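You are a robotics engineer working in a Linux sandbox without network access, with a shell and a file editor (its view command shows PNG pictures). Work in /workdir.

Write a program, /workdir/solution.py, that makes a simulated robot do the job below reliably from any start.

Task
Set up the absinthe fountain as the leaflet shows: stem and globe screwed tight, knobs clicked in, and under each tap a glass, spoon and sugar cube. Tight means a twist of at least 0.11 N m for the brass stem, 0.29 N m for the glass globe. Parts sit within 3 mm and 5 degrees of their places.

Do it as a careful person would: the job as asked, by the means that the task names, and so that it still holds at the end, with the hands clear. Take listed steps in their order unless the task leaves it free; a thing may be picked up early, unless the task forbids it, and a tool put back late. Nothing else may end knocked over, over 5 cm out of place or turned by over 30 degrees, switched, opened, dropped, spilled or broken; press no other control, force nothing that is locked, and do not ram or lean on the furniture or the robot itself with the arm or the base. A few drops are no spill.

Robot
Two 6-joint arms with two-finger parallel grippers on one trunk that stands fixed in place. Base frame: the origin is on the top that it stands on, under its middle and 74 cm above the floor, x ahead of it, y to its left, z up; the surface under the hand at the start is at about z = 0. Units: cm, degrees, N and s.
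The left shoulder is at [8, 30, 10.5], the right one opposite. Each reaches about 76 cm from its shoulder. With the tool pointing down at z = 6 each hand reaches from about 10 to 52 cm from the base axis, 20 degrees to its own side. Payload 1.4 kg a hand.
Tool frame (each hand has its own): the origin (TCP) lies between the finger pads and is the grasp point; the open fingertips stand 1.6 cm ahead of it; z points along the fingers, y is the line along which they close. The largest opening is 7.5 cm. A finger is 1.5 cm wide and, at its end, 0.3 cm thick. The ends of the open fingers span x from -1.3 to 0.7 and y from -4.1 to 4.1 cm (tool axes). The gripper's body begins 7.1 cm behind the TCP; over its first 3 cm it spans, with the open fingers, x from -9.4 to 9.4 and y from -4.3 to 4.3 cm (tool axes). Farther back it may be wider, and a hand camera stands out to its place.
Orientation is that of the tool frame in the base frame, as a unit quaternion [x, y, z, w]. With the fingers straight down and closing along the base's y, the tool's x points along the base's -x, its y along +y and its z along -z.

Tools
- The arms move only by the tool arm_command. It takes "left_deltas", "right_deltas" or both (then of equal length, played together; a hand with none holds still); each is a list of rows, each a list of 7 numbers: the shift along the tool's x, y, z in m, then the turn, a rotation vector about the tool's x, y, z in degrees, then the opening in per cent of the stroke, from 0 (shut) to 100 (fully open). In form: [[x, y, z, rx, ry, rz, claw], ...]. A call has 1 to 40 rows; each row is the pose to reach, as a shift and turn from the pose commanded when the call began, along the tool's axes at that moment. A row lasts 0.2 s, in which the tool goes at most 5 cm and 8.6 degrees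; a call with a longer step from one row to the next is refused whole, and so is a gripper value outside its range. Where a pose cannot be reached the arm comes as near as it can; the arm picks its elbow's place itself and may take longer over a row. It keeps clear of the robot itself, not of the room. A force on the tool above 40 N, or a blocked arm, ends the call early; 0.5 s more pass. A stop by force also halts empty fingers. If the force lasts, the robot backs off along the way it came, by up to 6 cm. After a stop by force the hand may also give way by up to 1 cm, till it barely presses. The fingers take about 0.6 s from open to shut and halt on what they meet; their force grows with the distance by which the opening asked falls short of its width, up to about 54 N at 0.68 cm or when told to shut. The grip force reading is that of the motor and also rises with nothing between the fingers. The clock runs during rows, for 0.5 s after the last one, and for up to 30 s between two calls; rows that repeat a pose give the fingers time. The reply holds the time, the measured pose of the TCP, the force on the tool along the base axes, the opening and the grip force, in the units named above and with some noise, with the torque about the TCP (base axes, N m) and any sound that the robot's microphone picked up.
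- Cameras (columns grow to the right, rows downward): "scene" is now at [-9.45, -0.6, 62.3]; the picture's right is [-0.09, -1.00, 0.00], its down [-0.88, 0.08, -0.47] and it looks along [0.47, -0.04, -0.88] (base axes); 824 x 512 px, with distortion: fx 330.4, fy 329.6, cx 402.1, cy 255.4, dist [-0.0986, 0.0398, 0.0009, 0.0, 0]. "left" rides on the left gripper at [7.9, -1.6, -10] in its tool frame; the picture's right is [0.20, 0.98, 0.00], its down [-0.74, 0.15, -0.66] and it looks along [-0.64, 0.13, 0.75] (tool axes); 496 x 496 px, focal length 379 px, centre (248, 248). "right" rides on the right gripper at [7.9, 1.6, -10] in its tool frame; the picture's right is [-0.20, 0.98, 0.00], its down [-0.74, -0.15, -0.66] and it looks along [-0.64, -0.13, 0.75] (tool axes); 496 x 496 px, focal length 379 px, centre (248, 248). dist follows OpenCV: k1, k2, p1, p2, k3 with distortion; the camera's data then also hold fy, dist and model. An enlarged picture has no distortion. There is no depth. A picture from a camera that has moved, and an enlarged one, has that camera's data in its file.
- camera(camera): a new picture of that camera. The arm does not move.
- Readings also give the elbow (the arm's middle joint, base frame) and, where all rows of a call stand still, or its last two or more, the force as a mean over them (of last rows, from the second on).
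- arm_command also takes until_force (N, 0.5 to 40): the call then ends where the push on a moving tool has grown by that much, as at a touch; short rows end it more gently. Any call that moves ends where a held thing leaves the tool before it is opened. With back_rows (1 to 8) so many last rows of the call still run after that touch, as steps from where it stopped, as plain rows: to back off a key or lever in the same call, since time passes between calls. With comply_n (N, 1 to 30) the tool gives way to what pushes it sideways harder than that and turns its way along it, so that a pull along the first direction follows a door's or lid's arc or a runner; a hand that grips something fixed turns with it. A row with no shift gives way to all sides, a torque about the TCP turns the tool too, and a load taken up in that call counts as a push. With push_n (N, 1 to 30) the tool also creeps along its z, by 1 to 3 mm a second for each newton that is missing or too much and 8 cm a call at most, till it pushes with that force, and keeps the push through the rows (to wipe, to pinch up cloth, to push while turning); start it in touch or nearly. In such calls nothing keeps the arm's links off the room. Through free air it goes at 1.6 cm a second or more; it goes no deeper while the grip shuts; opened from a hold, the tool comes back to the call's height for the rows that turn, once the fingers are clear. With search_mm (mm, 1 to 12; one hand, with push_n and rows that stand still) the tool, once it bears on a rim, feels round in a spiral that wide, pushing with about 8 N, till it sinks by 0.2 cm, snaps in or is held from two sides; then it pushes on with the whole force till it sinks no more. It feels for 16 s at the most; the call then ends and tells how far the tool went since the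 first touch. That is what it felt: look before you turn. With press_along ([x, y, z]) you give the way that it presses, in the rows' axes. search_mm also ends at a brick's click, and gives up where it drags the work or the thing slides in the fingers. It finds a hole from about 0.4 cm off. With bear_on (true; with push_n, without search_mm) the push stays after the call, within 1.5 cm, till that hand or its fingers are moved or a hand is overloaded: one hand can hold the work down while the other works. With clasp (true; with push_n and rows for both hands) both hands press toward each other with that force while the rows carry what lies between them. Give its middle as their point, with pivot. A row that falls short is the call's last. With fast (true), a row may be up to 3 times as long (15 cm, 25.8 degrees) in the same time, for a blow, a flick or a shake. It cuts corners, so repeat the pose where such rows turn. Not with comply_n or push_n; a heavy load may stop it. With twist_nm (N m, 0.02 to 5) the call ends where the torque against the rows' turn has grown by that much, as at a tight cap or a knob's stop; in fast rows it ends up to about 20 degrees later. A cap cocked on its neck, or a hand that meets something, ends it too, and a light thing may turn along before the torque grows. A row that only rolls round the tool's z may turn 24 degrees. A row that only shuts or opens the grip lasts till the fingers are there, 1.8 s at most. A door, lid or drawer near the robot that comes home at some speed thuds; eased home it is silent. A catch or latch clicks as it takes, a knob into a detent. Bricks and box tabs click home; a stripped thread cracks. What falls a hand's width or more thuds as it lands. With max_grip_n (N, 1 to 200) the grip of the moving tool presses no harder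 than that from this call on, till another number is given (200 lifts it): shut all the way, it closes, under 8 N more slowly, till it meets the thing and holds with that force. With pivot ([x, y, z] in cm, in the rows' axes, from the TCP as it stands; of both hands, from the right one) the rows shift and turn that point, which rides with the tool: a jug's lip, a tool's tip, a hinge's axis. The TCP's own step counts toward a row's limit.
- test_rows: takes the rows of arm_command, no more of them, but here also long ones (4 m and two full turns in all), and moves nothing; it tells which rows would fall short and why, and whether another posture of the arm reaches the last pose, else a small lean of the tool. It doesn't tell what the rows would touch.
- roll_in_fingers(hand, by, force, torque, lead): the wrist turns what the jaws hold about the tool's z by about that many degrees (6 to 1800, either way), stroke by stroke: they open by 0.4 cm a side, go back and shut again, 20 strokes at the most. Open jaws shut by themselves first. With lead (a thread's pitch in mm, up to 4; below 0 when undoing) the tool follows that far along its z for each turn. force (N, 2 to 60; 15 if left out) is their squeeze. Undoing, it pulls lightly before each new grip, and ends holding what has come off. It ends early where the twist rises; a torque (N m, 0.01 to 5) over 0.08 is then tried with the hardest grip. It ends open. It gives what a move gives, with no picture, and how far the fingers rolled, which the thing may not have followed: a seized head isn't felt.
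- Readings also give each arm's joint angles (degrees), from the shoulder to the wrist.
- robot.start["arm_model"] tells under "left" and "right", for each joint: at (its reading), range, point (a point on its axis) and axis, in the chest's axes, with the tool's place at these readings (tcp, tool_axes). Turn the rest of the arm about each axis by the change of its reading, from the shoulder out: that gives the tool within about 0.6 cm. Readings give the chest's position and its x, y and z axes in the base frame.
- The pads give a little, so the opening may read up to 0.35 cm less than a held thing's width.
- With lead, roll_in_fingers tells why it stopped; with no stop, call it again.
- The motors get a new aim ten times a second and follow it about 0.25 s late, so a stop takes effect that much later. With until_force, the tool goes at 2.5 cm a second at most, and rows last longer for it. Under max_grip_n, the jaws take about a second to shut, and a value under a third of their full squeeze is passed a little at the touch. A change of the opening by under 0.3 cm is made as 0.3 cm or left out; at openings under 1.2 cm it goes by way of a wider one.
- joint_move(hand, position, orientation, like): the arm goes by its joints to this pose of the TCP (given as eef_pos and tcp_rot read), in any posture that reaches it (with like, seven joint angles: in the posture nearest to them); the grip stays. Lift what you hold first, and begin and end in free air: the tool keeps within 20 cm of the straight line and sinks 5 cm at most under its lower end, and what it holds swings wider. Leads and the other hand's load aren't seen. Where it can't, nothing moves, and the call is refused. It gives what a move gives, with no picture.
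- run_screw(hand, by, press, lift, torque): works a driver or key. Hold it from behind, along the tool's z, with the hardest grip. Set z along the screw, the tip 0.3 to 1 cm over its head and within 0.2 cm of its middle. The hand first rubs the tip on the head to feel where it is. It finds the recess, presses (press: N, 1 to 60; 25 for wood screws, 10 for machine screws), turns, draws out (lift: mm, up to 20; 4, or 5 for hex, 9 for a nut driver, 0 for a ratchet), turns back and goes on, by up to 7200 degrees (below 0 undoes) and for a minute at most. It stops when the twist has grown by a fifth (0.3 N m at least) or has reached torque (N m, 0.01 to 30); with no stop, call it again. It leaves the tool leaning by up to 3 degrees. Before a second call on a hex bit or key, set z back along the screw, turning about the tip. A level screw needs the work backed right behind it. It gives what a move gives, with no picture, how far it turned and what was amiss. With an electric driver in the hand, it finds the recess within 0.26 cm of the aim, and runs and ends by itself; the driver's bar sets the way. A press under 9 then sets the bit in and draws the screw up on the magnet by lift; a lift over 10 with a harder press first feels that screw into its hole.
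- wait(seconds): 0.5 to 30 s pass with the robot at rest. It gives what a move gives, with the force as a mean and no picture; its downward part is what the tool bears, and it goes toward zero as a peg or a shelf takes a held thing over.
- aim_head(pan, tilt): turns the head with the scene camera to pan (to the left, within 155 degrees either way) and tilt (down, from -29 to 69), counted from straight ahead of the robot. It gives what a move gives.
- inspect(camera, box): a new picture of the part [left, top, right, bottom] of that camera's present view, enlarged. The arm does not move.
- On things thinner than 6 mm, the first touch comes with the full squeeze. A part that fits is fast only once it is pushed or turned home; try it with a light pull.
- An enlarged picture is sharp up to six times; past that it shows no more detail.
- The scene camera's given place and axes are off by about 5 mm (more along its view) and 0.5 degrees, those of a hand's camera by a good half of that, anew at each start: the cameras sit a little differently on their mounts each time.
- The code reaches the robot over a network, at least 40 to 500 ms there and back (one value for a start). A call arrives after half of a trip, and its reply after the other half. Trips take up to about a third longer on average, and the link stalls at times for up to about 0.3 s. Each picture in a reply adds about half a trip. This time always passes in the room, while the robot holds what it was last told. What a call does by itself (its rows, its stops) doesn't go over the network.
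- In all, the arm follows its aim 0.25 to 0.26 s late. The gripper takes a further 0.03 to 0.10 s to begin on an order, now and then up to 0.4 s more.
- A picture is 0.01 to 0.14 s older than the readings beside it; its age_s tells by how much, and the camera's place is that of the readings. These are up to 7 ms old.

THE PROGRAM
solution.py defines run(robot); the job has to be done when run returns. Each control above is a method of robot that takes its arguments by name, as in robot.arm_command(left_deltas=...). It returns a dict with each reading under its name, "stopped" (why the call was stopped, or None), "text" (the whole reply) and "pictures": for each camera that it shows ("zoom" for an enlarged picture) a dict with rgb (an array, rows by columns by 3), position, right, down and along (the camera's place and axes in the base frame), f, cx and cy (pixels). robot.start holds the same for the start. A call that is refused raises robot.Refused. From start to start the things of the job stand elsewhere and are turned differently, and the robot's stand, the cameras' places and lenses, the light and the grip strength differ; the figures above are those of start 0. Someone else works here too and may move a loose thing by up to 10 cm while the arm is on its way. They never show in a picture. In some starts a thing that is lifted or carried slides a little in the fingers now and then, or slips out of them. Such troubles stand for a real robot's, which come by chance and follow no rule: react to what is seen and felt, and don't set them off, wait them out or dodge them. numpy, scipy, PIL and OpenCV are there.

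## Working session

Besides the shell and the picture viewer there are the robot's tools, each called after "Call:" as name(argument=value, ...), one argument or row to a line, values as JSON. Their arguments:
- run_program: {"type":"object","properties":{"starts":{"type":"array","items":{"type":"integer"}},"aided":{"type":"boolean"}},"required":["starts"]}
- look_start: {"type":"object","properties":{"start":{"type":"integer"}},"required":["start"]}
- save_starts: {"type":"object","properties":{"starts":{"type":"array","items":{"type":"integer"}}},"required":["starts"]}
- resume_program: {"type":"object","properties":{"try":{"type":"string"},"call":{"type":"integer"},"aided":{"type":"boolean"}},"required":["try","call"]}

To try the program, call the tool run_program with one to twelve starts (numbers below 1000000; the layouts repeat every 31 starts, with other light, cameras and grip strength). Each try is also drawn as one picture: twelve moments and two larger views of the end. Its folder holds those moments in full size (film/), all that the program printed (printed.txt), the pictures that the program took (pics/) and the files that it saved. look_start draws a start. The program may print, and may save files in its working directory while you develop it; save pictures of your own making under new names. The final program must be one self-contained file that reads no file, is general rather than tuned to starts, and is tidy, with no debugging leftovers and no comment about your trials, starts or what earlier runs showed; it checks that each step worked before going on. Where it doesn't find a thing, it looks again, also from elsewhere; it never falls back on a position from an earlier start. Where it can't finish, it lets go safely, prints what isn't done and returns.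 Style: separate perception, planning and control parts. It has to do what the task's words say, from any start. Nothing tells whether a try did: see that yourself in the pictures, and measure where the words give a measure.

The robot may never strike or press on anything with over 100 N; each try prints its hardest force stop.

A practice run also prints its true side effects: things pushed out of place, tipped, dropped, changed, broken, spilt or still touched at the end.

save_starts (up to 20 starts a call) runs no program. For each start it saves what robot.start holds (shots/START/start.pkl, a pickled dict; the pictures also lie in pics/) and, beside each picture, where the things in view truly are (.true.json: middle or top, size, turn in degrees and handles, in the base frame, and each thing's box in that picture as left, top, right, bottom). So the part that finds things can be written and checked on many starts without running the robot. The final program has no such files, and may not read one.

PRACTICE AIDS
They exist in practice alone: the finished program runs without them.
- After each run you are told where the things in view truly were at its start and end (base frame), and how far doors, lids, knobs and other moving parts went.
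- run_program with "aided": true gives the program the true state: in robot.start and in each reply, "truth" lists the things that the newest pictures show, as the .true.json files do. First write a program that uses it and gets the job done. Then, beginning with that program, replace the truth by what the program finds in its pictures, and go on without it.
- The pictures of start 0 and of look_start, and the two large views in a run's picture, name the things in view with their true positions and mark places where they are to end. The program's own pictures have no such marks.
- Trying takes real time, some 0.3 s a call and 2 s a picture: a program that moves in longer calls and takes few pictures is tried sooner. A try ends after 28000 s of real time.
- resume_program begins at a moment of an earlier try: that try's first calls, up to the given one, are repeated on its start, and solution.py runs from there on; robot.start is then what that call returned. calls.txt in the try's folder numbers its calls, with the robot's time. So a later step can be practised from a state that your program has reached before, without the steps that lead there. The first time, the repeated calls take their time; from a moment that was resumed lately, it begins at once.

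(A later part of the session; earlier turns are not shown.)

```bash
cd /workdir && ls && wc -l src/* exp/*.py && cat src/00_head.py src/10_geometry.py src/20_shapes.py
```

```text
build.py
data
dev.py
exp
mont.py
pics
runs
shots
show_truth.py
solution.py
src
start0
    16 src/00_head.py
    99 src/10_geometry.py
   385 src/20_shapes.py
   323 src/30_vision.py
   154 src/40_arm.py
   135 src/45_room.py
   213 src/47_grasps.py
   176 src/50_rig.py
   182 src/55_hands.py
    87 src/kin0.py
    28 exp/e1.py
    20 exp/e10.py
    28 exp/e2.py
    39 exp/e3.py
    39 exp/e4.py
    17 exp/e5.py
     9 exp/e6.py
    15 exp/e7.py
    18 exp/e8.py
    11 exp/e9.py
    12 exp/f1.py
    22 exp/f2.py
    18 exp/f3.py
    50 exp/f4.py
    26 exp/f5.py
    22 exp/f6.py
    32 exp/feas1.py
    21 exp/feas2.py
    21 exp/feas3.py
    19 exp/g1.py
    25 exp/g2.py
     7 exp/g3.py
    16 exp/h1.py
    79 exp/harness.py
    32 exp/shapefit.py
    27 exp/v2.py
    18 exp/v3.py
    10 exp/v4.py
     9 exp/v5.py
    59 exp/world.py
  2519 total
"""Sets up the absinthe fountain with a two-armed robot.

The file has five parts: geometry, the shapes of the things, perception (outlines of known
shapes fitted to pictures), planning (kinematics, clearance, grasps, paths) and control (moves
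steered by the cameras), followed by the leaflet's steps. Units are cm, degrees and N.
"""
import collections
import functools
import itertools
import math

import cv2
import numpy as np
from scipy.sparse.csgraph import dijkstra
from scipy.spatial import ConvexHull
from scipy.spatial.transform import Rotation


# ------------------------------------------------------------------------------------------------
# Geometry
# ------------------------------------------------------------------------------------------------

UP = np.array([0.0, 0.0, 1.0])


def spin(axis, degrees):
    """4x4 turn about coordinate axis 0, 1 or 2; an array of angles gives an array of turns."""
    angle = np.radians(degrees)
    i, j = (axis + 1) % 3, (axis + 2) % 3
    T = np.zeros(np.shape(angle) + (4, 4))
    T[..., axis, axis] = T[..., 3, 3] = 1
    T[..., i, i] = T[..., j, j] = np.cos(angle)
    T[..., j, i] = np.sin(angle)
    T[..., i, j] = -np.sin(angle)
    return T


def rot_x(degrees):
    return spin(0, degrees)


def rot_y(degrees):
    return spin(1, degrees)


def rot_z(degrees):
    return spin(2, degrees)


def shift(x, y, z):
    T = np.zeros(np.broadcast(x, y, z).shape + (4, 4)) + np.eye(4)
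    T[..., 0, 3], T[..., 1, 3], T[..., 2, 3] = x, y, z
    return T


def pose_of(rotation, position):
    T = np.eye(4)
    T[:3, :3], T[:3, 3] = rotation, position
    return T


def inverse(T):
    return np.linalg.inv(T)


def apply(T, points):
    """Carries points by one pose or by a stack of poses."""
    points = np.asarray(points, float)
    if T.ndim == 2:
        return points @ T[:3, :3].T + T[:3, 3]
    return points @ np.swapaxes(T[..., :3, :3], -1, -2) + T[..., None, :3, 3]


def from_twist(twist):
    """Pose from a shift and a rotation vector in radians."""
    return pose_of(cv2.Rodrigues(np.array(twist[3:], float))[0], twist[:3])


def to_twist(T):
    return np.concatenate([T[:3, 3], Rotation.from_matrix(T[:3, :3]).as_rotvec()])


def gap(A, B):
    """Distance and angle between two poses."""
    cosine = (np.sum(A[:3, :3] * B[:3, :3]) - 1) / 2
    return norm(A[:3, 3] - B[:3, 3]), math.degrees(math.acos(min(1.0, max(-1.0, cosine))))


def norm(v):
    return np.linalg.norm(v, axis=-1)


def unit(v):
    v = np.asarray(v, float)
    return v / np.maximum(norm(v), 1e-12)[..., None]


def wrap(degrees, period=360):
    return (degrees + period / 2) % period - period / 2


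def heading(v):
    return math.degrees(math.atan2(v[1], v[0]))


def lean(T):
    """Angle between a pose's z axis and the vertical."""
    return math.degrees(math.acos(min(1.0, max(-1.0, T[2, 2]))))


def straight(A, B, step=2.0, turn=6.0):
    """Poses along the straight way from A (left out) to B."""
    twist = to_twist(inverse(A) @ B)
    count = int(max(norm(twist[:3]) / step, math.degrees(norm(twist[3:])) / turn)) + 1
    return [A @ from_twist(twist * i / count) for i in range(1, count + 1)]


# ------------------------------------------------------------------------------------------------
# Shapes
# ------------------------------------------------------------------------------------------------

# How the inside of an outline differs from what lies round it, as weights on log(R, G, B).
TINTS = {
    "none": (0.0, 0.0, 0.0),
    "brass": (0.45, 0.45, -0.9),
    "green": (-0.75, 0.85, -0.1),
    "white": (0.0, 0.35, 0.65),
    "steel": (-0.7, 0.1, 0.9),
    "clear": (-0.8, 0.0, 0.8),
    "dark": (-0.6, -0.4, -0.1),
    "wood": (0.7, 0.4, -0.4),
}
TINT_INDEX = {name: i for i, name in enumerate(TINTS)}
TINT_TABLE = np.array(list(TINTS.values()))
COMPASS = unit([way for way in itertools.product((-1, 0, 1), repeat=3) if any(way)])


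class Convex:
    """A convex solid, kept as half spaces."""

    def __init__(self, points):
        hull = ConvexHull(points)
        self.corners = hull.points[hull.vertices]
        self.planes = np.unique(hull.equations.round(4), axis=0)
        bevels = np.column_stack([COMPASS, -(self.corners @ COMPASS.T).max(0)])
        self.bevelled = np.vstack([self.planes, bevels]).T
        self.centre = (self.corners.min(0) + self.corners.max(0)) / 2
        self.radius = norm(self.corners - self.centre).max()

    def hides(self, points, eye):
        """Which of the points lie behind this solid as seen from the eye."""
        rays = eye - points
        along = np.clip(((self.centre - points) * rays).sum(1) / (rays * rays).sum(1), 0, 1)
        hidden = norm(points + along[:, None] * rays - self.centre) < self.radius
        if hidden.any():
            height = points[hidden] @ self.planes[:, :3].T + self.planes[:, 3] + 0.03
            rate = rays[hidden] @ self.planes[:, :3].T
            rate[np.abs(rate) < 1e-9] = 1e-9
            enter = np.where(rate < 0, -height / rate, 0).max(1)
            leave = np.where(rate > 0, -height / rate, 1).min(1)
            hidden[hidden] = np.maximum(enter, 0) < np.minimum(leave, 1)
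        return hidden


def box_corners(x, y, z):
    return np.array(list(itertools.product(x, y, z)), float)


def rod(a, b, radius, far_radius=None, sides=10):
    """Corners of a many-sided rod from a to b."""
    a, b = np.array(a, float), np.array(b, float)
    axis = unit(b - a)
    u = unit(np.cross(axis, [1, 0, 0] if abs(axis[0]) < 0.9 else [0, 1, 0]))
    angle = np.arange(sides) * 2 * np.pi / sides
    ring = np.outer(np.cos(angle), u) + np.outer(np.sin(angle), np.cross(axis, u))
    return np.vstack([a + radius * ring, b + (radius if far_radius is None else far_radius) * ring])


class Shape:
    """A rigid shape: its edges, its turned surfaces and the convex solids that fill it."""

    def __init__(self, spacing=0.12):
        self.spacing = spacing
        self.edges = np.zeros((0, 14))   # point, tangent, two face normals, tint, kind
        self.lathes = []
        self.solids = []

    def _add_edges(self, points, tangent, first, second, tint, kind):
        columns = [np.broadcast_to(c, points.shape) for c in (points, tangent, first, second)]
        tail = np.broadcast_to([TINT_INDEX[tint], kind], (len(points), 2))
        self.edges = np.vstack([self.edges, np.hstack(columns + [tail])])

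    def _add_line(self, a, b, first, second, tint, kind):
        count = round(norm(b - a) / self.spacing)
        if count:
            share = (np.arange(count)[:, None] + 0.5) / count
            self._add_edges(a + share * (b - a), unit(b - a), first, second, tint, kind)

    def solid(self, points):
        self.solids.append(Convex(points))
        return self

    def lathe(self, profile, tint, at=np.eye(4), filled=True, ends=True):
        """A turned surface. The (radius, height) profile runs upward along the outside."""
        profile = np.array(profile, float)
        self.lathes.append((profile, at, TINT_INDEX[tint]))
        steps = unit(np.diff(profile, axis=0))
        normals = np.column_stack([steps[:, 1], -steps[:, 0]])
        for i in range(1, len(profile) - 1) if ends else ():
            (radius, height), before, after = profile[i], normals[i - 1], normals[i]
            convex = before[0] * after[1] - before[1] * after[0] > 0
            sharp = before @ after < math.cos(math.radians(50))
            angle = np.linspace(0, 2 * np.pi, max(12, int(6.3 * radius / self.spacing)), False)
            out = np.column_stack([np.cos(angle), np.sin(angle), 0 * angle])
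            turned = [v @ at[:3, :3].T for v in (np.cross(UP, out), before[0] * out + before[1] * UP,
                                                 after[0] * out + after[1] * UP)]
            if convex or sharp:
                self._add_edges(apply(at, radius * out + height * UP), *turned, tint,
                                convex + 2 * sharp)
        for (r0, z0), (r1, z1) in zip(profile, profile[1:]) if filled else ():
            if z1 > z0 + 0.05:
                self.solid(apply(at, rod([0, 0, z0], [0, 0, z1], max(r0, 0.01), max(r1, 0.01), 12)))
        return self

    def plate(self, outline, low, high, tint):
        """A flat piece with a counter-clockwise outline, or a slot with a clockwise one."""
        ring = np.column_stack([outline, np.zeros(len(outline))])
        sides = np.cross(unit(np.roll(ring, -1, 0) - ring), UP)
        for a, b, side, before in zip(ring, np.roll(ring, -1, 0), sides, np.roll(sides, 1, 0)):
            self._add_line(a + high * UP, b + high * UP, side, UP, tint, 3)
            self._add_line(a + low * UP, b + low * UP, side, -UP, tint, 3)
            self._add_line(a + low * UP, a + high * UP, side, before, tint, 3)
        return self

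    def block(self, points, tint):
        """The convex body round the points."""
        hull = ConvexHull(points)
        for i, (corners, others) in enumerate(zip(hull.simplices, hull.neighbors)):
            for k, j in enumerate(others):
                first, second = hull.equations[i, :3], hull.equations[j, :3]
                if j > i and first @ second < 0.9999:
                    a, b = hull.points[np.delete(corners, k)]
                    self._add_line(a, b, first, second, tint, 1 + 2 * (first @ second < 0.6))
        return self.solid(points)

    def loft(self, sections, tint):
        """A body through counter-clockwise cross sections, given from its root to its free end."""
        sections = np.array(sections, float)
        for low, high in zip(sections, sections[1:]):
            across = np.roll(low + high, -1, 0) - (low + high)
            sides = unit(np.cross(across, high - low + np.roll(high - low, -1, 0)))
            for a, b, side, before in zip(low, high, sides, np.roll(sides, 1, 0)):
                self._add_line(a, b, side, before, tint, 1)
            self.solid(np.vstack([low, high]))
        for a, b, side in zip(high, np.roll(high, -1, 0), sides):
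            self._add_line(a, b, side, UP, tint, 1)
        return self

    def corners(self):
        return np.vstack([solid.corners for solid in self.solids])

    def bounds(self):
        return np.array([self.corners.min(0), self.corners.max(0)])

    def skin(self):
        """Points spread thinly through the shape."""
        points = np.vstack([self.corners] + [(s.corners[:, None] * k + s.corners * (1 - k)).reshape(-1, 3)
                                             for s in self.solids for k in (0.25, 0.5)])
        cell = max(0.8, min(self.bounds[1] - self.bounds[0]) / 4)
        return points[np.unique(np.round(points / cell), axis=0, return_index=True)[1]]

    def distance(self, points):
        """From points to the shape; never more than the true distance, and below zero inside."""
        return np.min([(points @ s.bevelled[:3] + s.bevelled[3]).max(-1) for s in self.solids], 0)

    def outline(self, eye):
        """Edges as seen from the eye: points, tangents, outward ways, tints, and which are rims."""
        e = self.edges
        sight = eye - e[:, :3]
        first, second = (sight * e[:, 6:9]).sum(1) > 0, (sight * e[:, 9:12]).sum(1) > 0
        rim = (first != second) & (e[:, 13] % 2 == 1)
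        keep = rim | (first & second & (e[:, 13] >= 2))
        e = e[keep]
        rows = [np.column_stack([e[:, :6], e[:, 6:9] + e[:, 9:12], e[:, 12], rim[keep]])]
        for profile, at, tint in self.lathes:
            x, y, z = apply(inverse(at), eye)
            for a, b in zip(profile, profile[1:]):
                count = round(norm(b - a) / self.spacing)
                nr, nz = unit([b[1] - a[1], a[0] - b[0]])
                if not count or nr < 0.05:
                    continue
                cosine = (a[0] - nz / nr * (z - a[1])) / max(math.hypot(x, y), 1e-6)
                for side in (1, -1) if abs(cosine) < 1 else ():
                    angle = math.atan2(y, x) + side * math.acos(cosine)
                    plane = np.array([[math.cos(angle), math.sin(angle), 0], UP]) @ at[:3, :3].T
                    row = np.empty((count, 11))
                    share = (np.arange(count)[:, None] + 0.5) / count
                    row[:, :3] = (a + share * (b - a)) @ plane + at[:3, 3]
                    row[:, 3:] = [*(unit(b - a) @ plane), *(np.array([nr, nz]) @ plane), tint, 1]
                    rows.append(row)
        return np.vstack(rows)


def mirrored(half):
    """Counter-clockwise outline from its right half, given from the bottom up."""
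    return half + [(-x, y) for x, y in reversed(half)]


def rounded_box(x, y, z, radius):
    inner = box_corners(*[(a + radius, b - radius) for a, b in (x, y, z)])
    return (inner[:, None] + radius * COMPASS).reshape(-1, 3)


SLAB_TOP, BOSS_TOP, STUD_TOP = 2.1, 4.0, 5.1   # heights on the base
RING_X = 9.8                                   # rings, from the base's middle
STEM_COLLAR, STEM_TOP = 12.25, 16.3
HUB_HEIGHT, SOCKET_X, SOCKET_TOP = 3.0, 7.5, 2.4
KNOB_PIN = 1.4
GLASS_HEIGHT, GLOBE_HEIGHT, LID_PLUG = 10.0, 11.2, 0.7
SPOON_THICKNESS, CUBE_SIZE = 0.2, 1.6
REST_HEIGHT, DISH_FLOOR = 1.6, 0.4


def base_shape():
    top = SLAB_TOP
    shape = Shape(0.2).block(rounded_box((-14, 14), (-5.75, 5.75), (0.3, top), 0.2), "white")
    shape.lathe([(0, top), (3.58, top), (3.58, 2.4), (1.82, 3.18), (1.6, BOSS_TOP), (0, BOSS_TOP)], "brass")
    shape.lathe([(0.35, BOSS_TOP), (0.35, STUD_TOP), (0, STUD_TOP)], "brass")
    for x in (-RING_X, RING_X):
        shape.lathe([(2.9, top), (3.2, top), (3.2, 2.5), (2.9, 2.5), (2.9, top), (3.2, top)], "brass",
                    shift(x, 0, 0), filled=False)
    return shape


def stem_shape():
    return Shape().lathe([(0, 0), (1.58, 0), (1.49, 1.35), (0.89, 2.25), (1.22, 5.1), (1.21, 9.5),
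                          (0.88, 11.05), (1.47, 11.77), (1.47, STEM_COLLAR), (0.58, STEM_COLLAR),
                          (0.58, 15.1), (0.36, 15.25), (0.36, STEM_TOP), (0, STEM_TOP)], "brass")


def crossarm_shape():
    shape = Shape().lathe([(0, 0), (1.64, 0), (1.64, HUB_HEIGHT), (0.61, HUB_HEIGHT), (0.61, 2.5)], "brass")
    for turn in (rot_z(0), rot_z(180)):
        shape.lathe([(0, 0.2), (0.55, 0.2), (0.99, 0.6), (0.99, SOCKET_TOP), (0.46, SOCKET_TOP),
                     (0.46, 2)], "brass", turn @ shift(SOCKET_X, 0, 0))
        tube = turn @ shift(0, 0, 1.2) @ rot_y(90)
        shape.lathe([(0.48, 1.6), (0.48, SOCKET_X - 1)], "brass", tube, ends=False)
        shape.lathe([(0.28, SOCKET_X + 1), (0.28, 9.5)], "brass", tube, ends=False)
        shape.lathe([(0, 0.25), (0.28, 0.25), (0.28, 0.9)], "brass", turn @ shift(RING_X, 0, 0))
    return shape


def knob_shape():
    shape = Shape(0.06)
    shape.lathe([(0, 0), (0.28, 0), (0.38, 0.17), (0.38, KNOB_PIN), (0.78, KNOB_PIN), (0.78, 1.8),
                 (0.7, 1.8)], "brass")
    return shape.lathe([(0.7, 1.8), (0.87, 2.15), (0.86, 3.3), (0.65, 3.55), (0, 3.6)], "green")


def glass_shape():
    return Shape().lathe([(0, 0), (2.48, 0), (2.48, 0.3), (0.76, 0.92), (0.72, 2.5), (1.18, 3.3),
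                          (1.87, 4.1), (2.1, 5.5), (2.5, 7.8), (2.9, GLASS_HEIGHT),
                          (0, GLASS_HEIGHT)], "green")


def globe_shape():
    shape = Shape().lathe([(0, 0), (2.12, 0), (1.9, 1.6), (1.5, 1.6)], "brass")
    shape.lathe([(1.9, 1.6), (3.1, 2.2), (3.9, 2.9), (4.3, 3.6), (4.77, 5.4), (4.72, 6.3), (4.15, 7.9),
                 (3.5, 8.5), (2.54, 9.2), (2.54, 9.7)], "clear")
    return shape.lathe([(2.5, 9.7), (2.68, 9.7), (2.68, GLOBE_HEIGHT), (0, GLOBE_HEIGHT)], "brass")


def lid_shape():
    return Shape(0.1).lathe([(0, 0), (2.22, 0), (2.22, LID_PLUG), (2.8, LID_PLUG), (2.8, 1.0),
                             (1.7, 1.7), (0.5, 2.1), (0.78, 2.55), (0.75, 3.5), (0.54, 3.8), (0, 3.8)],
                            "brass")


def spoon_shape():
    """The origin is under the middle of the slots; the tip points along y."""
    handle = [(0.3, -8.92), (0.54, -8.6), (0.4, -4.0)]
    blade = [(0.4, -4.0), (1.7, -3.1), (1.78, -2.7), (1.52, 2.4), (1.35, 2.8), (0.15, 4.17)]
    shape = Shape(0.1).plate(mirrored(handle + blade[1:]), 0, SPOON_THICKNESS, "steel")
    for x, y in itertools.product((-0.9, 0, 0.9), (-1.8, -0.1, 1.6)):
        slot = [(x - 0.13, y - 0.6), (x - 0.13, y + 0.6), (x + 0.13, y + 0.6), (x + 0.13, y - 0.6)]
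        shape.plate(slot, SPOON_THICKNESS - 0.01, SPOON_THICKNESS, "none")
    for half in (handle, blade):
        shape.solid([(x, y, z) for x, y in mirrored(half) for z in (0, SPOON_THICKNESS)])
    return shape


def cube_shape():
    return Shape(0.08).block(box_corners((-0.78, 0.78), (-0.78, 0.78), (0.02, 1.58)), "white")


def rest_shape():
    shape = Shape(0.15).block(box_corners((-3.4, 3.4), (-0.5, 0.5), (0, 0.8)), "wood")
    for x in (-3.9, 3.9):
        shape.block(box_corners((x - 0.5, x + 0.5), (-4.8, 4.8), (0, REST_HEIGHT)), "wood")
    return shape


def dish_shape():
    half = [(4.3, -3.5), (4.8, -3.3), (5, -2.8), (5, 2.8), (4.8, 3.3), (4.3, 3.5)]
    shape = Shape(0.15).plate(mirrored(half), 0, 0.8, "dark")
    for x, y, z in (((-5, 5), (-3.5, 3.5), DISH_FLOOR), ((-5, 5), (-3.5, -3), 0.8), ((-5, 5), (3, 3.5), 0.8),
                    ((-5, -4.5), (-3.5, 3.5), 0.8), ((4.5, 5), (-3.5, 3.5), 0.8)):
        shape.solid(box_corners(x, y, (0, z)))
    return shape


def leaflet_shape():
    """The board faces toward -x; the origin is under the middle of its lower edge."""
    shape = Shape(0.5).block([(x, y, z) for x, z in ((0, 0.3), (0.2, 0.2), (13.4, 26.5), (13.6, 26.4))
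                              for y in (-21, 21)], "white")
    return shape.solid([(x, y, z) for x, z in ((1, 0), (19.3, 0), (14, 26)) for y in (-20.8, 20.8)])


def pick_block_shape():
    shape = Shape(0.25).block(box_corners((-10, 10), (-2.25, 2.25), (0, 2.6)), "wood")
    return shape.solid(box_corners((-9, 9), (-0.9, 0.9), (2.6, 13.2)))


SHAPES = {"base": base_shape(), "stem": stem_shape(), "crossarm": crossarm_shape(),
          "knob": knob_shape(), "glass": glass_shape(), "globe": globe_shape(), "lid": lid_shape(),
          "spoon": spoon_shape(), "cube": cube_shape(), "rest": rest_shape(), "dish": dish_shape(),
          "block": Shape(0.15).block(box_corners((-5, 5), (-1.8, 1.8), (0, 2)), "wood"),
          "leaflet": leaflet_shape(), "pick block": pick_block_shape()}



def resting_poses(shape, leans):
    """Poses in which a shape lies on the table, on the faces of its hull nearest to these leans."""
    planes, poses = ConvexHull(shape.corners).equations, []
    for degrees in leans:
        down = -rot_y(degrees)[2, :3]
        down = planes[(planes[:, :3] @ down).argmax(), :3]
        pose = rot_y(math.degrees(math.atan2(math.hypot(*down[:2]), -down[2])))
        middle = apply(pose, shape.bounds.mean(0))
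        poses.append(shift(-middle[0], -middle[1], -apply(pose, shape.corners)[:, 2].min()) @ pose)
    return poses


# How each part may lie on the table; the first way is the usual one.
RESTS = {kind: resting_poses(SHAPES[kind], leans) for kind, leans in {
    "stem": (90, 0), "knob": (90,), "glass": (0, 90), "spoon": (0,), "cube": (0,), "crossarm": (0,),
    "globe": (0,), "lid": (0,)}.items()}

# Cross sections of a finger in the tool frame: z, the two limits of x, and the two limits of y
# counted from the gripping face.
FINGER = np.array([[-6.5, 0.78, -9.4, 0.6, 2.7], [-5, 0.78, -6.7, 0.42, 2.3], [-3, 0.79, -4.41, 0.19, 1.47],
                   [-1.5, 0.8, -3.08, 0.1, 0.8], [0, 0.76, -1.72, 0.01, 0.53], [1, 0.76, -0.85, 0, 0.34],
                   [1.6, 0.7, -0.35, 0.01, 0.28]])
OPENING = 7.5


@functools.cache
def fingers_shape(width):
    shape = Shape(0.1)
    for side in (1, -1):
        shape.loft([[(x, side * (width / 2 + y), z) for x, y in ((a, c), (a, d), (b, d), (b, c))][::side]
                    for z, a, b, c, d in FINGER[1:]], "dark")
    return shape


@functools.cache
def finger_balls(width):
    """Balls (x, y, z, radius) that fill both fingers."""
    balls = []
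    for z in (1.45, 1.0, 0.5, -0.1, -0.9, -1.8, -2.9, -4.1, -5.4):
        front, back, inner, outer = (np.interp(z, FINGER[:, 0], FINGER[:, i]) for i in range(1, 5))
        radius = (outer - inner) / 2
        for x in np.linspace(front - radius, back + radius, int((front - back) / (3.2 * radius)) + 1):
            balls += [(x, side * (width / 2 + inner + radius), z, radius) for side in (1, -1)]
    return np.array(balls)


def hand_balls(side):
    """Balls that fill the gripper's body, its motor and its camera."""
    body = [(x, y, -7.8, 1.8) for x in (-8.2, -5.6, -3, -0.4) for y in (-4, -1.4, 1.4, 4)]
    motor = [(-4.4, 0, z, 3.6) for z in (-11.5, -14.5, -17.5, -20)] + [(-8.3, 0, -10.2, 2)]
    stalk = [(x, -0.15 * side * (x + 2), -12.3, 1.1) for x in (0.5, 2.8, 5.1)]
    return np.array(body + motor + stalk + [(8.7, -1.75 * side, -11.3, 2.5)])


PALM = Shape().solid(box_corners((-9.4, 0.9), (-5, 5), (-9, -6.2))).solid(rod((-4.4, 0, -9), (-4.4, 0, -20), 3.2))


def lens_mount_shape(side):
    shape = Shape().solid(rod((-1.6, 0, -12.5), (7, -1.5 * side, -12), 0.7))
    return shape.solid(rod((8.7, -1.75 * side, -13.2), (8.7, -1.75 * side, -9.8), 2))


# The links of an arm as rods in their own frames: link, one end, the other end, radius.
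LINKS = [(1, (0, 0, 0), (0, 0, 26.4), 4.3), (2, (0, 0, 0), (-6, 0, 3), 4.8),
         (2, (-6, 0, 0), (-6, 0, 24.5), 3.8), (3, (0, 0, 0), (0, 0, 7.4), 4.3)]
PEDESTAL = Shape().solid(rod((0, 0, -10.5), (0, 0, 4), 5.5)).solid(box_corners((-6, 6), (-10, 10), (-10.5, -9)))
```

```bash
cd /workdir && cat src/30_vision.py src/40_arm.py
```

```text
# ------------------------------------------------------------------------------------------------
# Perception: fitting outlines to pictures
# ------------------------------------------------------------------------------------------------

def scatter(spread, at=np.eye(4)):
    """Covariance of a pose from spreads (cm, then degrees) along and about the axes of `at`."""
    spread = np.repeat(spread, 3) if len(spread) == 2 else np.array(spread, float)
    R = at[:3, :3]
    carry = np.block([[R, np.cross(at[:3, 3], R.T).T], [0 * R, R]])
    carry = carry * np.maximum(spread * np.repeat([1, np.pi / 180], 3), 1e-5)
    return carry @ carry.T


class Frame:
    """A pose relative to a parent frame. With a spread (cm and degrees) a fit may change it."""

    def __init__(self, pose=np.eye(4), spread=None, parent=None):
        self.parent = parent
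        self.reset(pose, spread)

    def reset(self, pose=None, spread=None):
        self.pose = self.expected = self.pose if pose is None else pose
        self.posterior = self.covariance = scatter(spread) if np.ndim(spread) == 1 else spread

    @property
    def world(self):
        return self.pose if self.parent is None else self.parent.world @ self.pose

    def chain(self):
        """The frames that a fit may change, from this one up."""
        above = self.parent.chain() if self.parent else []
        return above if self.covariance is None else [self] + above


class Thing:
    """A shape at a frame."""

    def __init__(self, kind, frame, shape=None):
        self.kind, self.frame, self.shape = kind, frame, shape or SHAPES[kind]

    @property
    def pose(self):
        return self.frame.world

    @property
    def position(self):
        return self.frame.world[:3, 3]

    @property
    def middle(self):
        return apply(self.pose, self.shape.bounds.mean(0))

    def corners(self):
        return apply(self.pose, self.shape.corners)


def stand(thing, pose, slide, turn, parent=None):
    """Says that a thing rests at about this pose: it may be off sideways and about the vertical."""
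    thing.frame.parent = parent
    thing.frame.reset(pose if parent is None else inverse(parent.world) @ pose)
    level = inverse(pose) @ shift(*thing.middle)
    thing.frame.reset(spread=scatter((slide, slide, 0.02, 0.15, 0.15, turn), level))


def camera_pose(picture):
    axes = np.column_stack([picture["right"], picture["down"], picture["along"]])
    u, _, v = np.linalg.svd(axes)
    return pose_of(u @ v, picture["position"])


class View:
    """A picture without distortion, taken from a camera frame."""

    def __init__(self, picture, frame, blockers=()):
        self.frame, self.blockers = frame, list(blockers)
        self.rgb = np.ascontiguousarray(picture["rgb"])
        self.f, self.centre = float(picture["f"]), np.array([picture["cx"], picture["cy"]], float)
        self.size = np.array(self.rgb.shape[1::-1])
        self._blurred, self._slopes = {}, {}

    def blurred(self, sigma):
        if sigma not in self._blurred:
            self._blurred[sigma] = cv2.GaussianBlur(self.rgb.astype(np.float32), (0, 0), sigma)
        return self._blurred[sigma]

    def project(self, points):
        """Pixels and depths of points."""
        local = apply(inverse(self.frame.world), points)
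        depth = local[..., 2]
        return self.f * local[..., :2] / np.maximum(depth, 1e-3)[..., None] + self.centre, depth

    def pixel_rates(self, points):
        """How the pixels of points change as the points move: one 2x3 matrix a point."""
        pixels, depth = self.project(points)
        axes = self.frame.world[:3, :3].T
        rates = self.f * axes[:2] - (pixels - self.centre)[:, :, None] * axes[2]
        return rates / np.maximum(depth, 1e-3)[:, None, None]

    def inside(self, pixels, margin=0):
        return ((pixels > margin) & (pixels < self.size - margin)).all(-1)

    def on_level(self, pixels, height):
        """Where the rays through pixels meet a level plane."""
        T = self.frame.world
        flat = (np.asarray(pixels, float) - self.centre) / self.f
        rays = np.concatenate([flat, np.ones(flat.shape[:-1] + (1,))], -1) @ T[:3, :3].T
        return T[:3, 3] + rays * (height - T[2, 3]) / np.minimum(rays[..., 2:], -1e-3)

    def sample(self, image, pixels):
        spots = (pixels - 0.5).astype(np.float32)
        return cv2.remap(image, spots[..., 0], spots[..., 1], cv2.INTER_LINEAR,
                         borderMode=cv2.BORDER_REPLICATE)

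    def slopes(self, tint, sigma):
        """Gradient of a tint across the picture, squashed to lengths under one."""
        if (tint, sigma) not in self._slopes:
            weights = TINT_TABLE[tint] if tint else np.full(3, 0.33)
            level = np.log(self.blurred(1.0) + 20) @ weights.astype(np.float32)
            slope = np.dstack([cv2.Sobel(level, cv2.CV_32F, *d, scale=1 / 8) for d in ((1, 0), (0, 1))])
            length = np.sqrt((slope * slope).sum(2, keepdims=True))
            slope *= length / (length * length + 0.022 ** 2)
            slope = cv2.GaussianBlur(slope, (0, 0), sigma) * (0.6 + 0.45 * sigma)
            self._slopes[tint, sigma] = slope / np.maximum(1, norm(slope))[..., None]
        return self._slopes[tint, sigma]

    def edge_strength(self, pixels, normals, tints, sigma):
        """How well the picture shows edges with these outward normals at these pixels."""
        strength = np.zeros(pixels.shape[:-1], np.float32)
        for tint in np.unique(tints):
            chosen = tints == tint
            slope = self.sample(self.slopes(tint, sigma), pixels[:, chosen])
            across = -(slope * normals[..., chosen, :]).sum(-1)
            lengthwise = np.abs(slope[..., 0] * normals[..., chosen, 1]
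                                - slope[..., 1] * normals[..., chosen, 0])
            strength[:, chosen] = np.maximum((across if tint else 0.5 * np.abs(across))
                                             - 0.7 * lengthwise, 0)
        return strength * self.inside(pixels)


def hidden_by(things, points, eye):
    hidden = np.zeros(len(points), bool)
    for thing in things:
        back = inverse(thing.pose)
        local, local_eye = apply(back, points), apply(back, eye)
        for solid in thing.shape.solids:
            hidden |= solid.hides(local, local_eye)
    return hidden


class Trace:
    """The visible outline of one thing in one view, and the picture's edges near it."""

    def __init__(self, view, thing, others, limit=260):
        self.view, self.thing = view, thing
        T, eye = thing.pose, view.frame.world[:3, 3]
        rows = thing.shape.outline(apply(inverse(T), eye))
        pixels, depth = view.project(apply(T, rows[:, :3]))
        whole = max(len(rows), 1)
        rows = rows[view.inside(pixels, 3) & (depth > 2)]
        share = len(rows) / whole
        rows = rows[np.linspace(0, len(rows) - 1, min(len(rows), 2 * limit)).astype(int)]
        rows = rows[~hidden_by([thing], apply(T, rows[:, :3]), eye)]
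        bare = max(len(rows), 1)
        blockers = [t for t in others if t is not thing] + view.blockers
        rows = rows[~hidden_by(blockers, apply(T, rows[:, :3]), eye)]
        self.visible = share * len(rows) / bare
        rows = rows[np.linspace(0, len(rows) - 1, min(len(rows), limit)).astype(int)]
        self.local, self.rim = rows[:, :3], rows[:, 10] > 0
        self.tints = np.where(self.rim, rows[:, 9], 0).astype(int)
        rates = view.pixel_rates(self.points())
        tangent = unit(np.einsum("nij,nj->ni", rates, rows[:, 3:6] @ T[:3, :3].T))
        outward = np.einsum("nij,nj->ni", rates, rows[:, 6:9] @ T[:3, :3].T)
        self.normals = tangent[:, ::-1] * [1, -1]
        self.normals *= np.where((self.normals * outward).sum(1) < 0, -1, 1)[:, None]
        self.scale = view.f / max(norm(self.points().mean(0) - eye), 1) if len(rows) else 1
        self.noise = math.hypot(0.55, 0.018 * self.scale)
        self.support = 0.0

    def __len__(self):
        return len(self.local)

    def points(self):
        return apply(self.thing.pose, self.local)

    def find_edges(self, reach):
        """Notes the four best edges along each normal, within so many pixels."""
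        step = max(1.0, reach / 24)
        offsets = np.arange(-math.ceil(reach / step) - 3, math.ceil(reach / step) + 4) * step
        self.anchors = self.view.project(self.points())[0]
        line = self.anchors[:, None] + offsets[:, None] * self.normals[:, None]
        image = self.view.blurred(0.7 if step < 1.5 else 1.5)
        side = (self.normals[:, ::-1] * [1, -1])[:, None] * step
        colours = sum(self.view.sample(image, line + k * side) for k in (-2.5, -1, 1, 2.5)) / 4
        change = (colours[:, :-2] - colours[:, 2:]) / (cv2.blur(colours, (9, 1))[:, 1:-1] + 20)
        light = change.mean(2, keepdims=True)
        strength = np.sqrt((0.55 * light[..., 0]) ** 2 + ((change - light) ** 2).sum(2))
        tinted = (change * TINT_TABLE[self.tints][:, None]).sum(2)
        strength = strength + 0.8 * np.maximum(tinted, 0)
        a, b, c = strength[:, :-2], strength[:, 1:-1], strength[:, 2:]
        fitting = np.clip(0.45 + 1.6 * tinted[:, 1:-1] / (b + 1e-6), 0.15, 1)
        quality = ((b > a) & (b >= c)) * b * b / (b * b + 0.06 ** 2) * fitting
        quality *= self.view.inside(line[:, 2:-2], 1) * np.sqrt(b / (b.max(1, keepdims=True) + 1e-6))
        where = offsets[2:-2] + step * 0.5 * (a - c) / np.minimum(a - 2 * b + c, -1e-6)
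        best = np.argsort(-quality, axis=1)[:, :4]
        self.offsets = np.take_along_axis(where, best, 1)
        self.quality = np.take_along_axis(quality, best, 1)

    def misses(self, width):
        """Distance from each outline point to its edge, and the trust in that edge."""
        moved = ((self.view.project(self.points())[0] - self.anchors) * self.normals).sum(1)
        miss = self.offsets - moved[:, None]
        likely = self.quality * np.exp(-0.5 * (miss / width) ** 2)
        total = likely.sum(1)
        return (likely * miss).sum(1) / (total + 1e-9), total / (total + 0.12)


class Fit:
    """Moves the free frames of views and things until the outlines lie on the pictures' edges.

    The pairs of view and thing are taken in turn, each searched for only as far as the earlier
    ones leave it uncertain. A pair whose outline the picture does not bear out is left out.
    """

    def __init__(self, pairs, others=(), least_support=0.45):
        self.others = list({id(t): t for t in list(others) + [t for _, t in pairs]}.values())
        frames = [f for view, thing in pairs for f in view.frame.chain() + thing.frame.chain()]
        self.frames = list({id(f): f for f in frames}.values())
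        self.prior = np.zeros((6 * len(self.frames),) * 2)
        for i, frame in enumerate(self.frames):
            self.prior[6 * i:6 * i + 6, 6 * i:6 * i + 6] = np.linalg.inv(frame.covariance)
        self.covariance = np.linalg.inv(self.prior)
        self.traces = []
        self.random = np.random.default_rng(0)
        for view, thing in pairs:
            self._take_up(view, thing, least_support)
        self.traces = [Trace(t.view, t.thing, self.others) for t in self.traces]
        self.traces = [t for t in self.traces if len(t) >= 12]
        for trace in self.traces:
            trace.find_edges(4 * trace.noise + 2)
        self._settle(self.traces, (1.6, 1.3, 1.1, 1.1))
        for i, frame in enumerate(self.frames):
            frame.posterior = self.covariance[6 * i:6 * i + 6, 6 * i:6 * i + 6]

    def support(self, thing, view=None):
        """The best share of a thing's outline that a picture bore out."""
        return max([t.support for t in self.traces if t.thing is thing and view in (None, t.view)],
                   default=0.0)

    def _rates(self, trace):
        """How the outline's pixels change with each free frame."""
        points = trace.points()
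        pixel = trace.view.pixel_rates(points)
        rates = np.zeros((len(points), 2, 6 * len(self.frames)))
        for sign, owner in ((1, trace.thing.frame), (-1, trace.view.frame)):
            for frame in owner.chain():
                T, i = frame.world, 6 * self.frames.index(frame)
                rates[:, :, i:i + 3] += sign * pixel @ T[:3, :3]
                rates[:, :, i + 3:i + 6] += sign * np.cross((points - T[:3, 3])[:, None], pixel) @ T[:3, :3]
        return rates

    def _move(self, step):
        for i, frame in enumerate(self.frames):
            frame.pose = frame.pose @ from_twist(step[6 * i:6 * i + 6])

    def _search(self, trace):
        """Tries many poses within the present uncertainty and moves to the best one."""
        pick = np.linspace(0, len(trace) - 1, min(len(trace), 110)).astype(int)
        root = np.linalg.cholesky(self.covariance + 1e-12 * np.eye(len(self.covariance)))
        rates = self._rates(trace)[pick] @ root / math.sqrt(len(pick))
        _, sizes, ways = np.linalg.svd(rates.reshape(-1, len(root)), full_matrices=False)
        used = sizes > 0.8
        if not used.any() or sizes[0] < 1.5 * trace.noise:
            return
        sizes, ways = sizes[used], ways[used]
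        moves = (rates @ ways.T * math.sqrt(len(pick))).reshape(-1, len(sizes)).T
        pixels = trace.view.project(trace.points()[pick])[0]
        best, width = np.zeros((1, len(sizes))), np.full(len(sizes), 1.25)
        sigmas = [s for s in (12, 6, 3, 1.5) if s < max(sizes[0] / 2, 2)]
        for sigma in sigmas + sigmas[-1:]:
            count = 1500 if len(best) == 1 and sizes[0] > 6 else 600
            trials = best[np.arange(count) % len(best)]
            trials[len(best):] += width * self.random.normal(size=trials[len(best):].shape)
            spots = pixels + (trials @ moves).reshape(count, -1, 2)
            score = trace.view.edge_strength(spots, trace.normals[pick], trace.tints[pick], sigma)
            score = score.mean(1) - 0.006 * (trials * trials).sum(1)
            best, width = trials[np.argsort(-score)[:12]], np.minimum(0.8 * sigma / sizes, 0.6)
        self._move(root @ ways.T @ best[0])

    def _settle(self, traces, widths):
        """Least-squares steps with edges trusted within these multiples of their noise."""
        for width in widths:
            matrix = self.prior.copy()
            drift = [to_twist(inverse(f.expected) @ f.pose) for f in self.frames]
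            pull = -self.prior @ np.concatenate(drift or [[]])
            for trace in traces:
                miss, trust = trace.misses(trace.noise * (width if trace is traces[-1] else min(width, 2)))
                trace.support = float(trust[trace.rim].mean()) if trace.rim.any() else 0.0
                rates = (self._rates(trace) * trace.normals[:, :, None]).sum(1)
                weight = trust * min(1, 40 / len(trace)) / trace.noise ** 2
                matrix += rates.T @ (weight[:, None] * rates)
                pull += rates.T @ (weight * miss)
            self.covariance = np.linalg.inv(matrix)
            self._move(self.covariance @ pull)

    def _take_up(self, view, thing, least_support):
        before, covariance = [f.pose for f in self.frames], self.covariance
        trace = Trace(view, thing, self.others)
        if len(trace) >= 12:
            self._search(trace)
        for widths in ((5, 3.5, 2.5, 2), (2.5, 1.8, 1.4, 1.2, 1.2)):
            trace = Trace(view, thing, self.others)
            if len(trace) < 12:
                break
            trace.find_edges(2.5 * widths[0] * trace.noise)
            self._settle(self.traces + [trace], widths)
        if len(trace) >= 12 and trace.support >= least_support:
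            self.traces.append(trace)
        else:
            self.covariance = covariance
            for frame, pose in zip(self.frames, before):
                frame.pose = pose


# ------------------------------------------------------------------------------------------------
# Planning: the arms
# ------------------------------------------------------------------------------------------------

LOWER = np.array([-140, -88, 22, -88, -88, -118.0])
UPPER = np.array([140, 118, 175, 88, 88, 118.0])
RAISED = np.array([0, -10, 80, 40, 0, 0.0])
PARKED = np.array([0, -24, 76, -14, 0, 0.0])
UPPER_ARM, FOREARM, WRIST = np.array([0, 0, 26.4]), np.array([-6, 0, 24.5]), np.array([0, 0, 7.4])
TOOL = np.array([4.4, 0, 16.63])

# How far an arm may be off its readings: its foot's place and lean, then its six joints.
ARM_SPREAD = np.array([0.8, 0.6, 0.4, 0.5, 0.7, 0.3, 0.6, 0.6, 0.8, 2.2, 1.5, 2.0])
STIFFNESS = np.array([80, 80, 80, 10, 10, 10.0])   # of the joints, in N m a radian
ARM_PLAY = np.diag(np.square([0.08] * 3 + [math.radians(0.25)] * 3))


def link_frames(foot, q):
    """The frames of the six links and of the tool, for any number of postures."""
    q = np.moveaxis(np.asarray(q, float), -1, 0)
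    joints = [rot_z(q[0]), shift(2, 0, 0) @ rot_y(q[1]), shift(*UPPER_ARM) @ rot_y(q[2]),
              shift(*FOREARM) @ rot_y(q[3]), shift(*WRIST) @ rot_x(q[4]), rot_z(q[5]), shift(*TOOL)]
    return list(itertools.accumulate(joints, np.matmul, initial=foot))[1:]


def joint_angles(T):
    """The postures that put the tool at poses given from the arm's foot; NaN where there is none."""
    wrist = T[..., :3, 3] - T[..., :3, :3] @ TOOL
    swing = np.degrees(np.arctan2(wrist[..., 1], wrist[..., 0]))
    M = rot_z(-swing) @ T
    pitch = (np.arctan2(M[..., 0, 2], M[..., 2, 2]) + 1) % (2 * np.pi) - 1
    out = norm(wrist[..., :2])
    ahead, high = out - 2 - WRIST[2] * np.sin(pitch), wrist[..., 2] - WRIST[2] * np.cos(pitch)
    a, b = norm(UPPER_ARM), norm(FOREARM)
    cosine = (ahead ** 2 + high ** 2 - a * a - b * b) / (2 * a * b)
    bend = np.arccos(np.where((np.abs(cosine) < 1) & (out > 8), cosine, np.nan))
    shoulder = np.arctan2(ahead, high) - np.arctan2(b * np.sin(bend), a + b * np.cos(bend))
    elbow = bend + math.atan2(-FOREARM[0], FOREARM[2])
    rest = [shoulder, elbow, pitch - shoulder - elbow, -np.arcsin(np.clip(M[..., 1, 2], -1, 1)),
            np.arctan2(M[..., 1, 0], M[..., 1, 1])]
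    return np.stack([swing] + [np.degrees(angle) for angle in rest], -1)


def joint_room(q):
    """Degrees left to the nearest joint limit; below zero for a posture that cannot be taken."""
    return np.nan_to_num(np.minimum(q - LOWER, UPPER - q).min(-1), nan=-99)


class Arm:
    """One arm: its readings, and what the cameras have shown about where it truly is."""

    def __init__(self, name, side):
        self.name, self.side = name, side
        self.foot = shift(6, 30 * side, 10.5)
        self.error, self.doubt = np.zeros(len(ARM_SPREAD)), np.diag(ARM_SPREAD ** 2)
        self.slack = np.eye(4)
        self.frame = Frame()
        self.lens = Frame(parent=self.frame)
        self.q = self.reading = self.width = self.held = self.grip = self.aim = None
        self.opening = OPENING
        self.palm = Thing("palm", self.frame, PALM)
        self.pedestal = Thing("pedestal", Frame(self.foot), PEDESTAL)
        self.lens_mount = Thing("lens mount", self.frame, lens_mount_shape(side))
        self.link_shapes = [Shape().solid(rod(a - 0.7 * r * unit(np.subtract(b, a)),
                                              b + 0.7 * r * unit(np.subtract(b, a)), r))
                            for _, a, b, r in LINKS]

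    def read(self, reply):
        j, sign = reply[self.name + "_joint angles"], -self.side
        self.q = np.array([sign * j[0], j[1], j[3], j[4], sign * (j[5] - 90), sign * j[6]])
        self.reading = pose_of(Rotation.from_quat(reply[self.name + "_tcp_rot"]).as_matrix(),
                               reply[self.name + "_eef_pos"])
        self.width = reply[self.name + "_width"]
        self.frame.reset(self.present())

    def true_foot(self, error):
        return self.foot @ from_twist(np.concatenate([error[:3], np.radians(error[3:6])]))

    def links(self, q):
        frames = link_frames(self.true_foot(self.error), q + self.error[6:])
        return frames[:-1] + [frames[-1] @ self.slack]

    def tool(self, q):
        """Where the tool truly is when the joints read q."""
        return self.links(q)[-1]

    def as_read(self, q):
        return link_frames(self.foot, q)[-1]

    def present(self):
        """The tool's true pose now. Its reading is finer than those of the joints."""
        return self.tool(self.q) @ inverse(self.as_read(self.q)) @ self.reading

    def solve(self, T):
        return joint_angles(inverse(self.true_foot(self.error)) @ T @ inverse(self.slack)) - self.error[6:]

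    def posture(self):
        return self.solve(self.present())

    def _screws(self, q, point):
        """How each joint (rows) shifts a point of the tool, in m, and turns the tool."""
        frames = self.links(q)
        axes = np.stack([frame[..., :3, k] for frame, k in zip(frames, (2, 1, 1, 1, 0, 2))], -2)
        levers = point - np.stack([frame[..., :3, 3] for frame in frames[:6]], -2)
        return np.concatenate([np.cross(axes, levers / 100), axes], -1)

    def pressing(self, q, point, down, twist=0):
        """What to command so that the soft joints, held at q, press down on a point and twist clockwise."""
        return q - np.degrees(self._screws(q, point) @ [0, 0, down, 0, 0, twist] / STIFFNESS)

    def exerted(self, point):
        """The force and torque at a point that the joints' lag behind their aim stands for."""
        q = self.posture()
        return np.linalg.solve(self._screws(q, point), STIFFNESS * np.radians(self.aim - q))

    def _sensitivity(self):
        back = inverse(self.tool(self.q))
        nudged = [self.error + 0.01 * way for way in np.eye(len(self.error))]
        return np.column_stack([to_twist(back @ link_frames(self.true_foot(e), self.q + e[6:])[-1]) / 0.01
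                                for e in nudged])

    def loosen(self):
        """Frees the tool's frame for a fit, as far as it is in doubt."""
        self.slack = np.eye(4)
        J = self._sensitivity()
        self.frame.reset(self.present(), J @ self.doubt @ J.T + ARM_PLAY)

    def learn(self):
        """Takes what a fit made of the tool's frame into the arm's model."""
        frame = self.frame
        gain = self.doubt @ self._sensitivity().T @ np.linalg.inv(frame.covariance)
        self.error = self.error + gain @ to_twist(inverse(frame.expected) @ frame.pose)
        self.doubt = self.doubt - gain @ (frame.covariance - frame.posterior) @ gain.T
        self.doubt = self.doubt + np.diag((0.02 * ARM_SPREAD) ** 2)
        self.slack = inverse(self.present()) @ frame.pose
        frame.reset()

    def fingers(self):
        return Thing("fingers", self.frame, fingers_shape(round(self.width, 1)))

    def _body(self, q, frame):
        frames = self.links(q)
        links = [Thing("link", Frame(frames[link[0]]), shape) for link, shape in zip(LINKS, self.link_shapes)]
        hand = [Thing(part.kind, frame, part.shape) for part in (self.palm, self.lens_mount, self.fingers())]
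        return hand + links + [self.pedestal]

    def body(self):
        """The arm as it stands now, as things."""
        return self._body(self.q, self.frame)

    def parked_body(self):
        return self._body(PARKED, Frame(self.tool(PARKED)))
```

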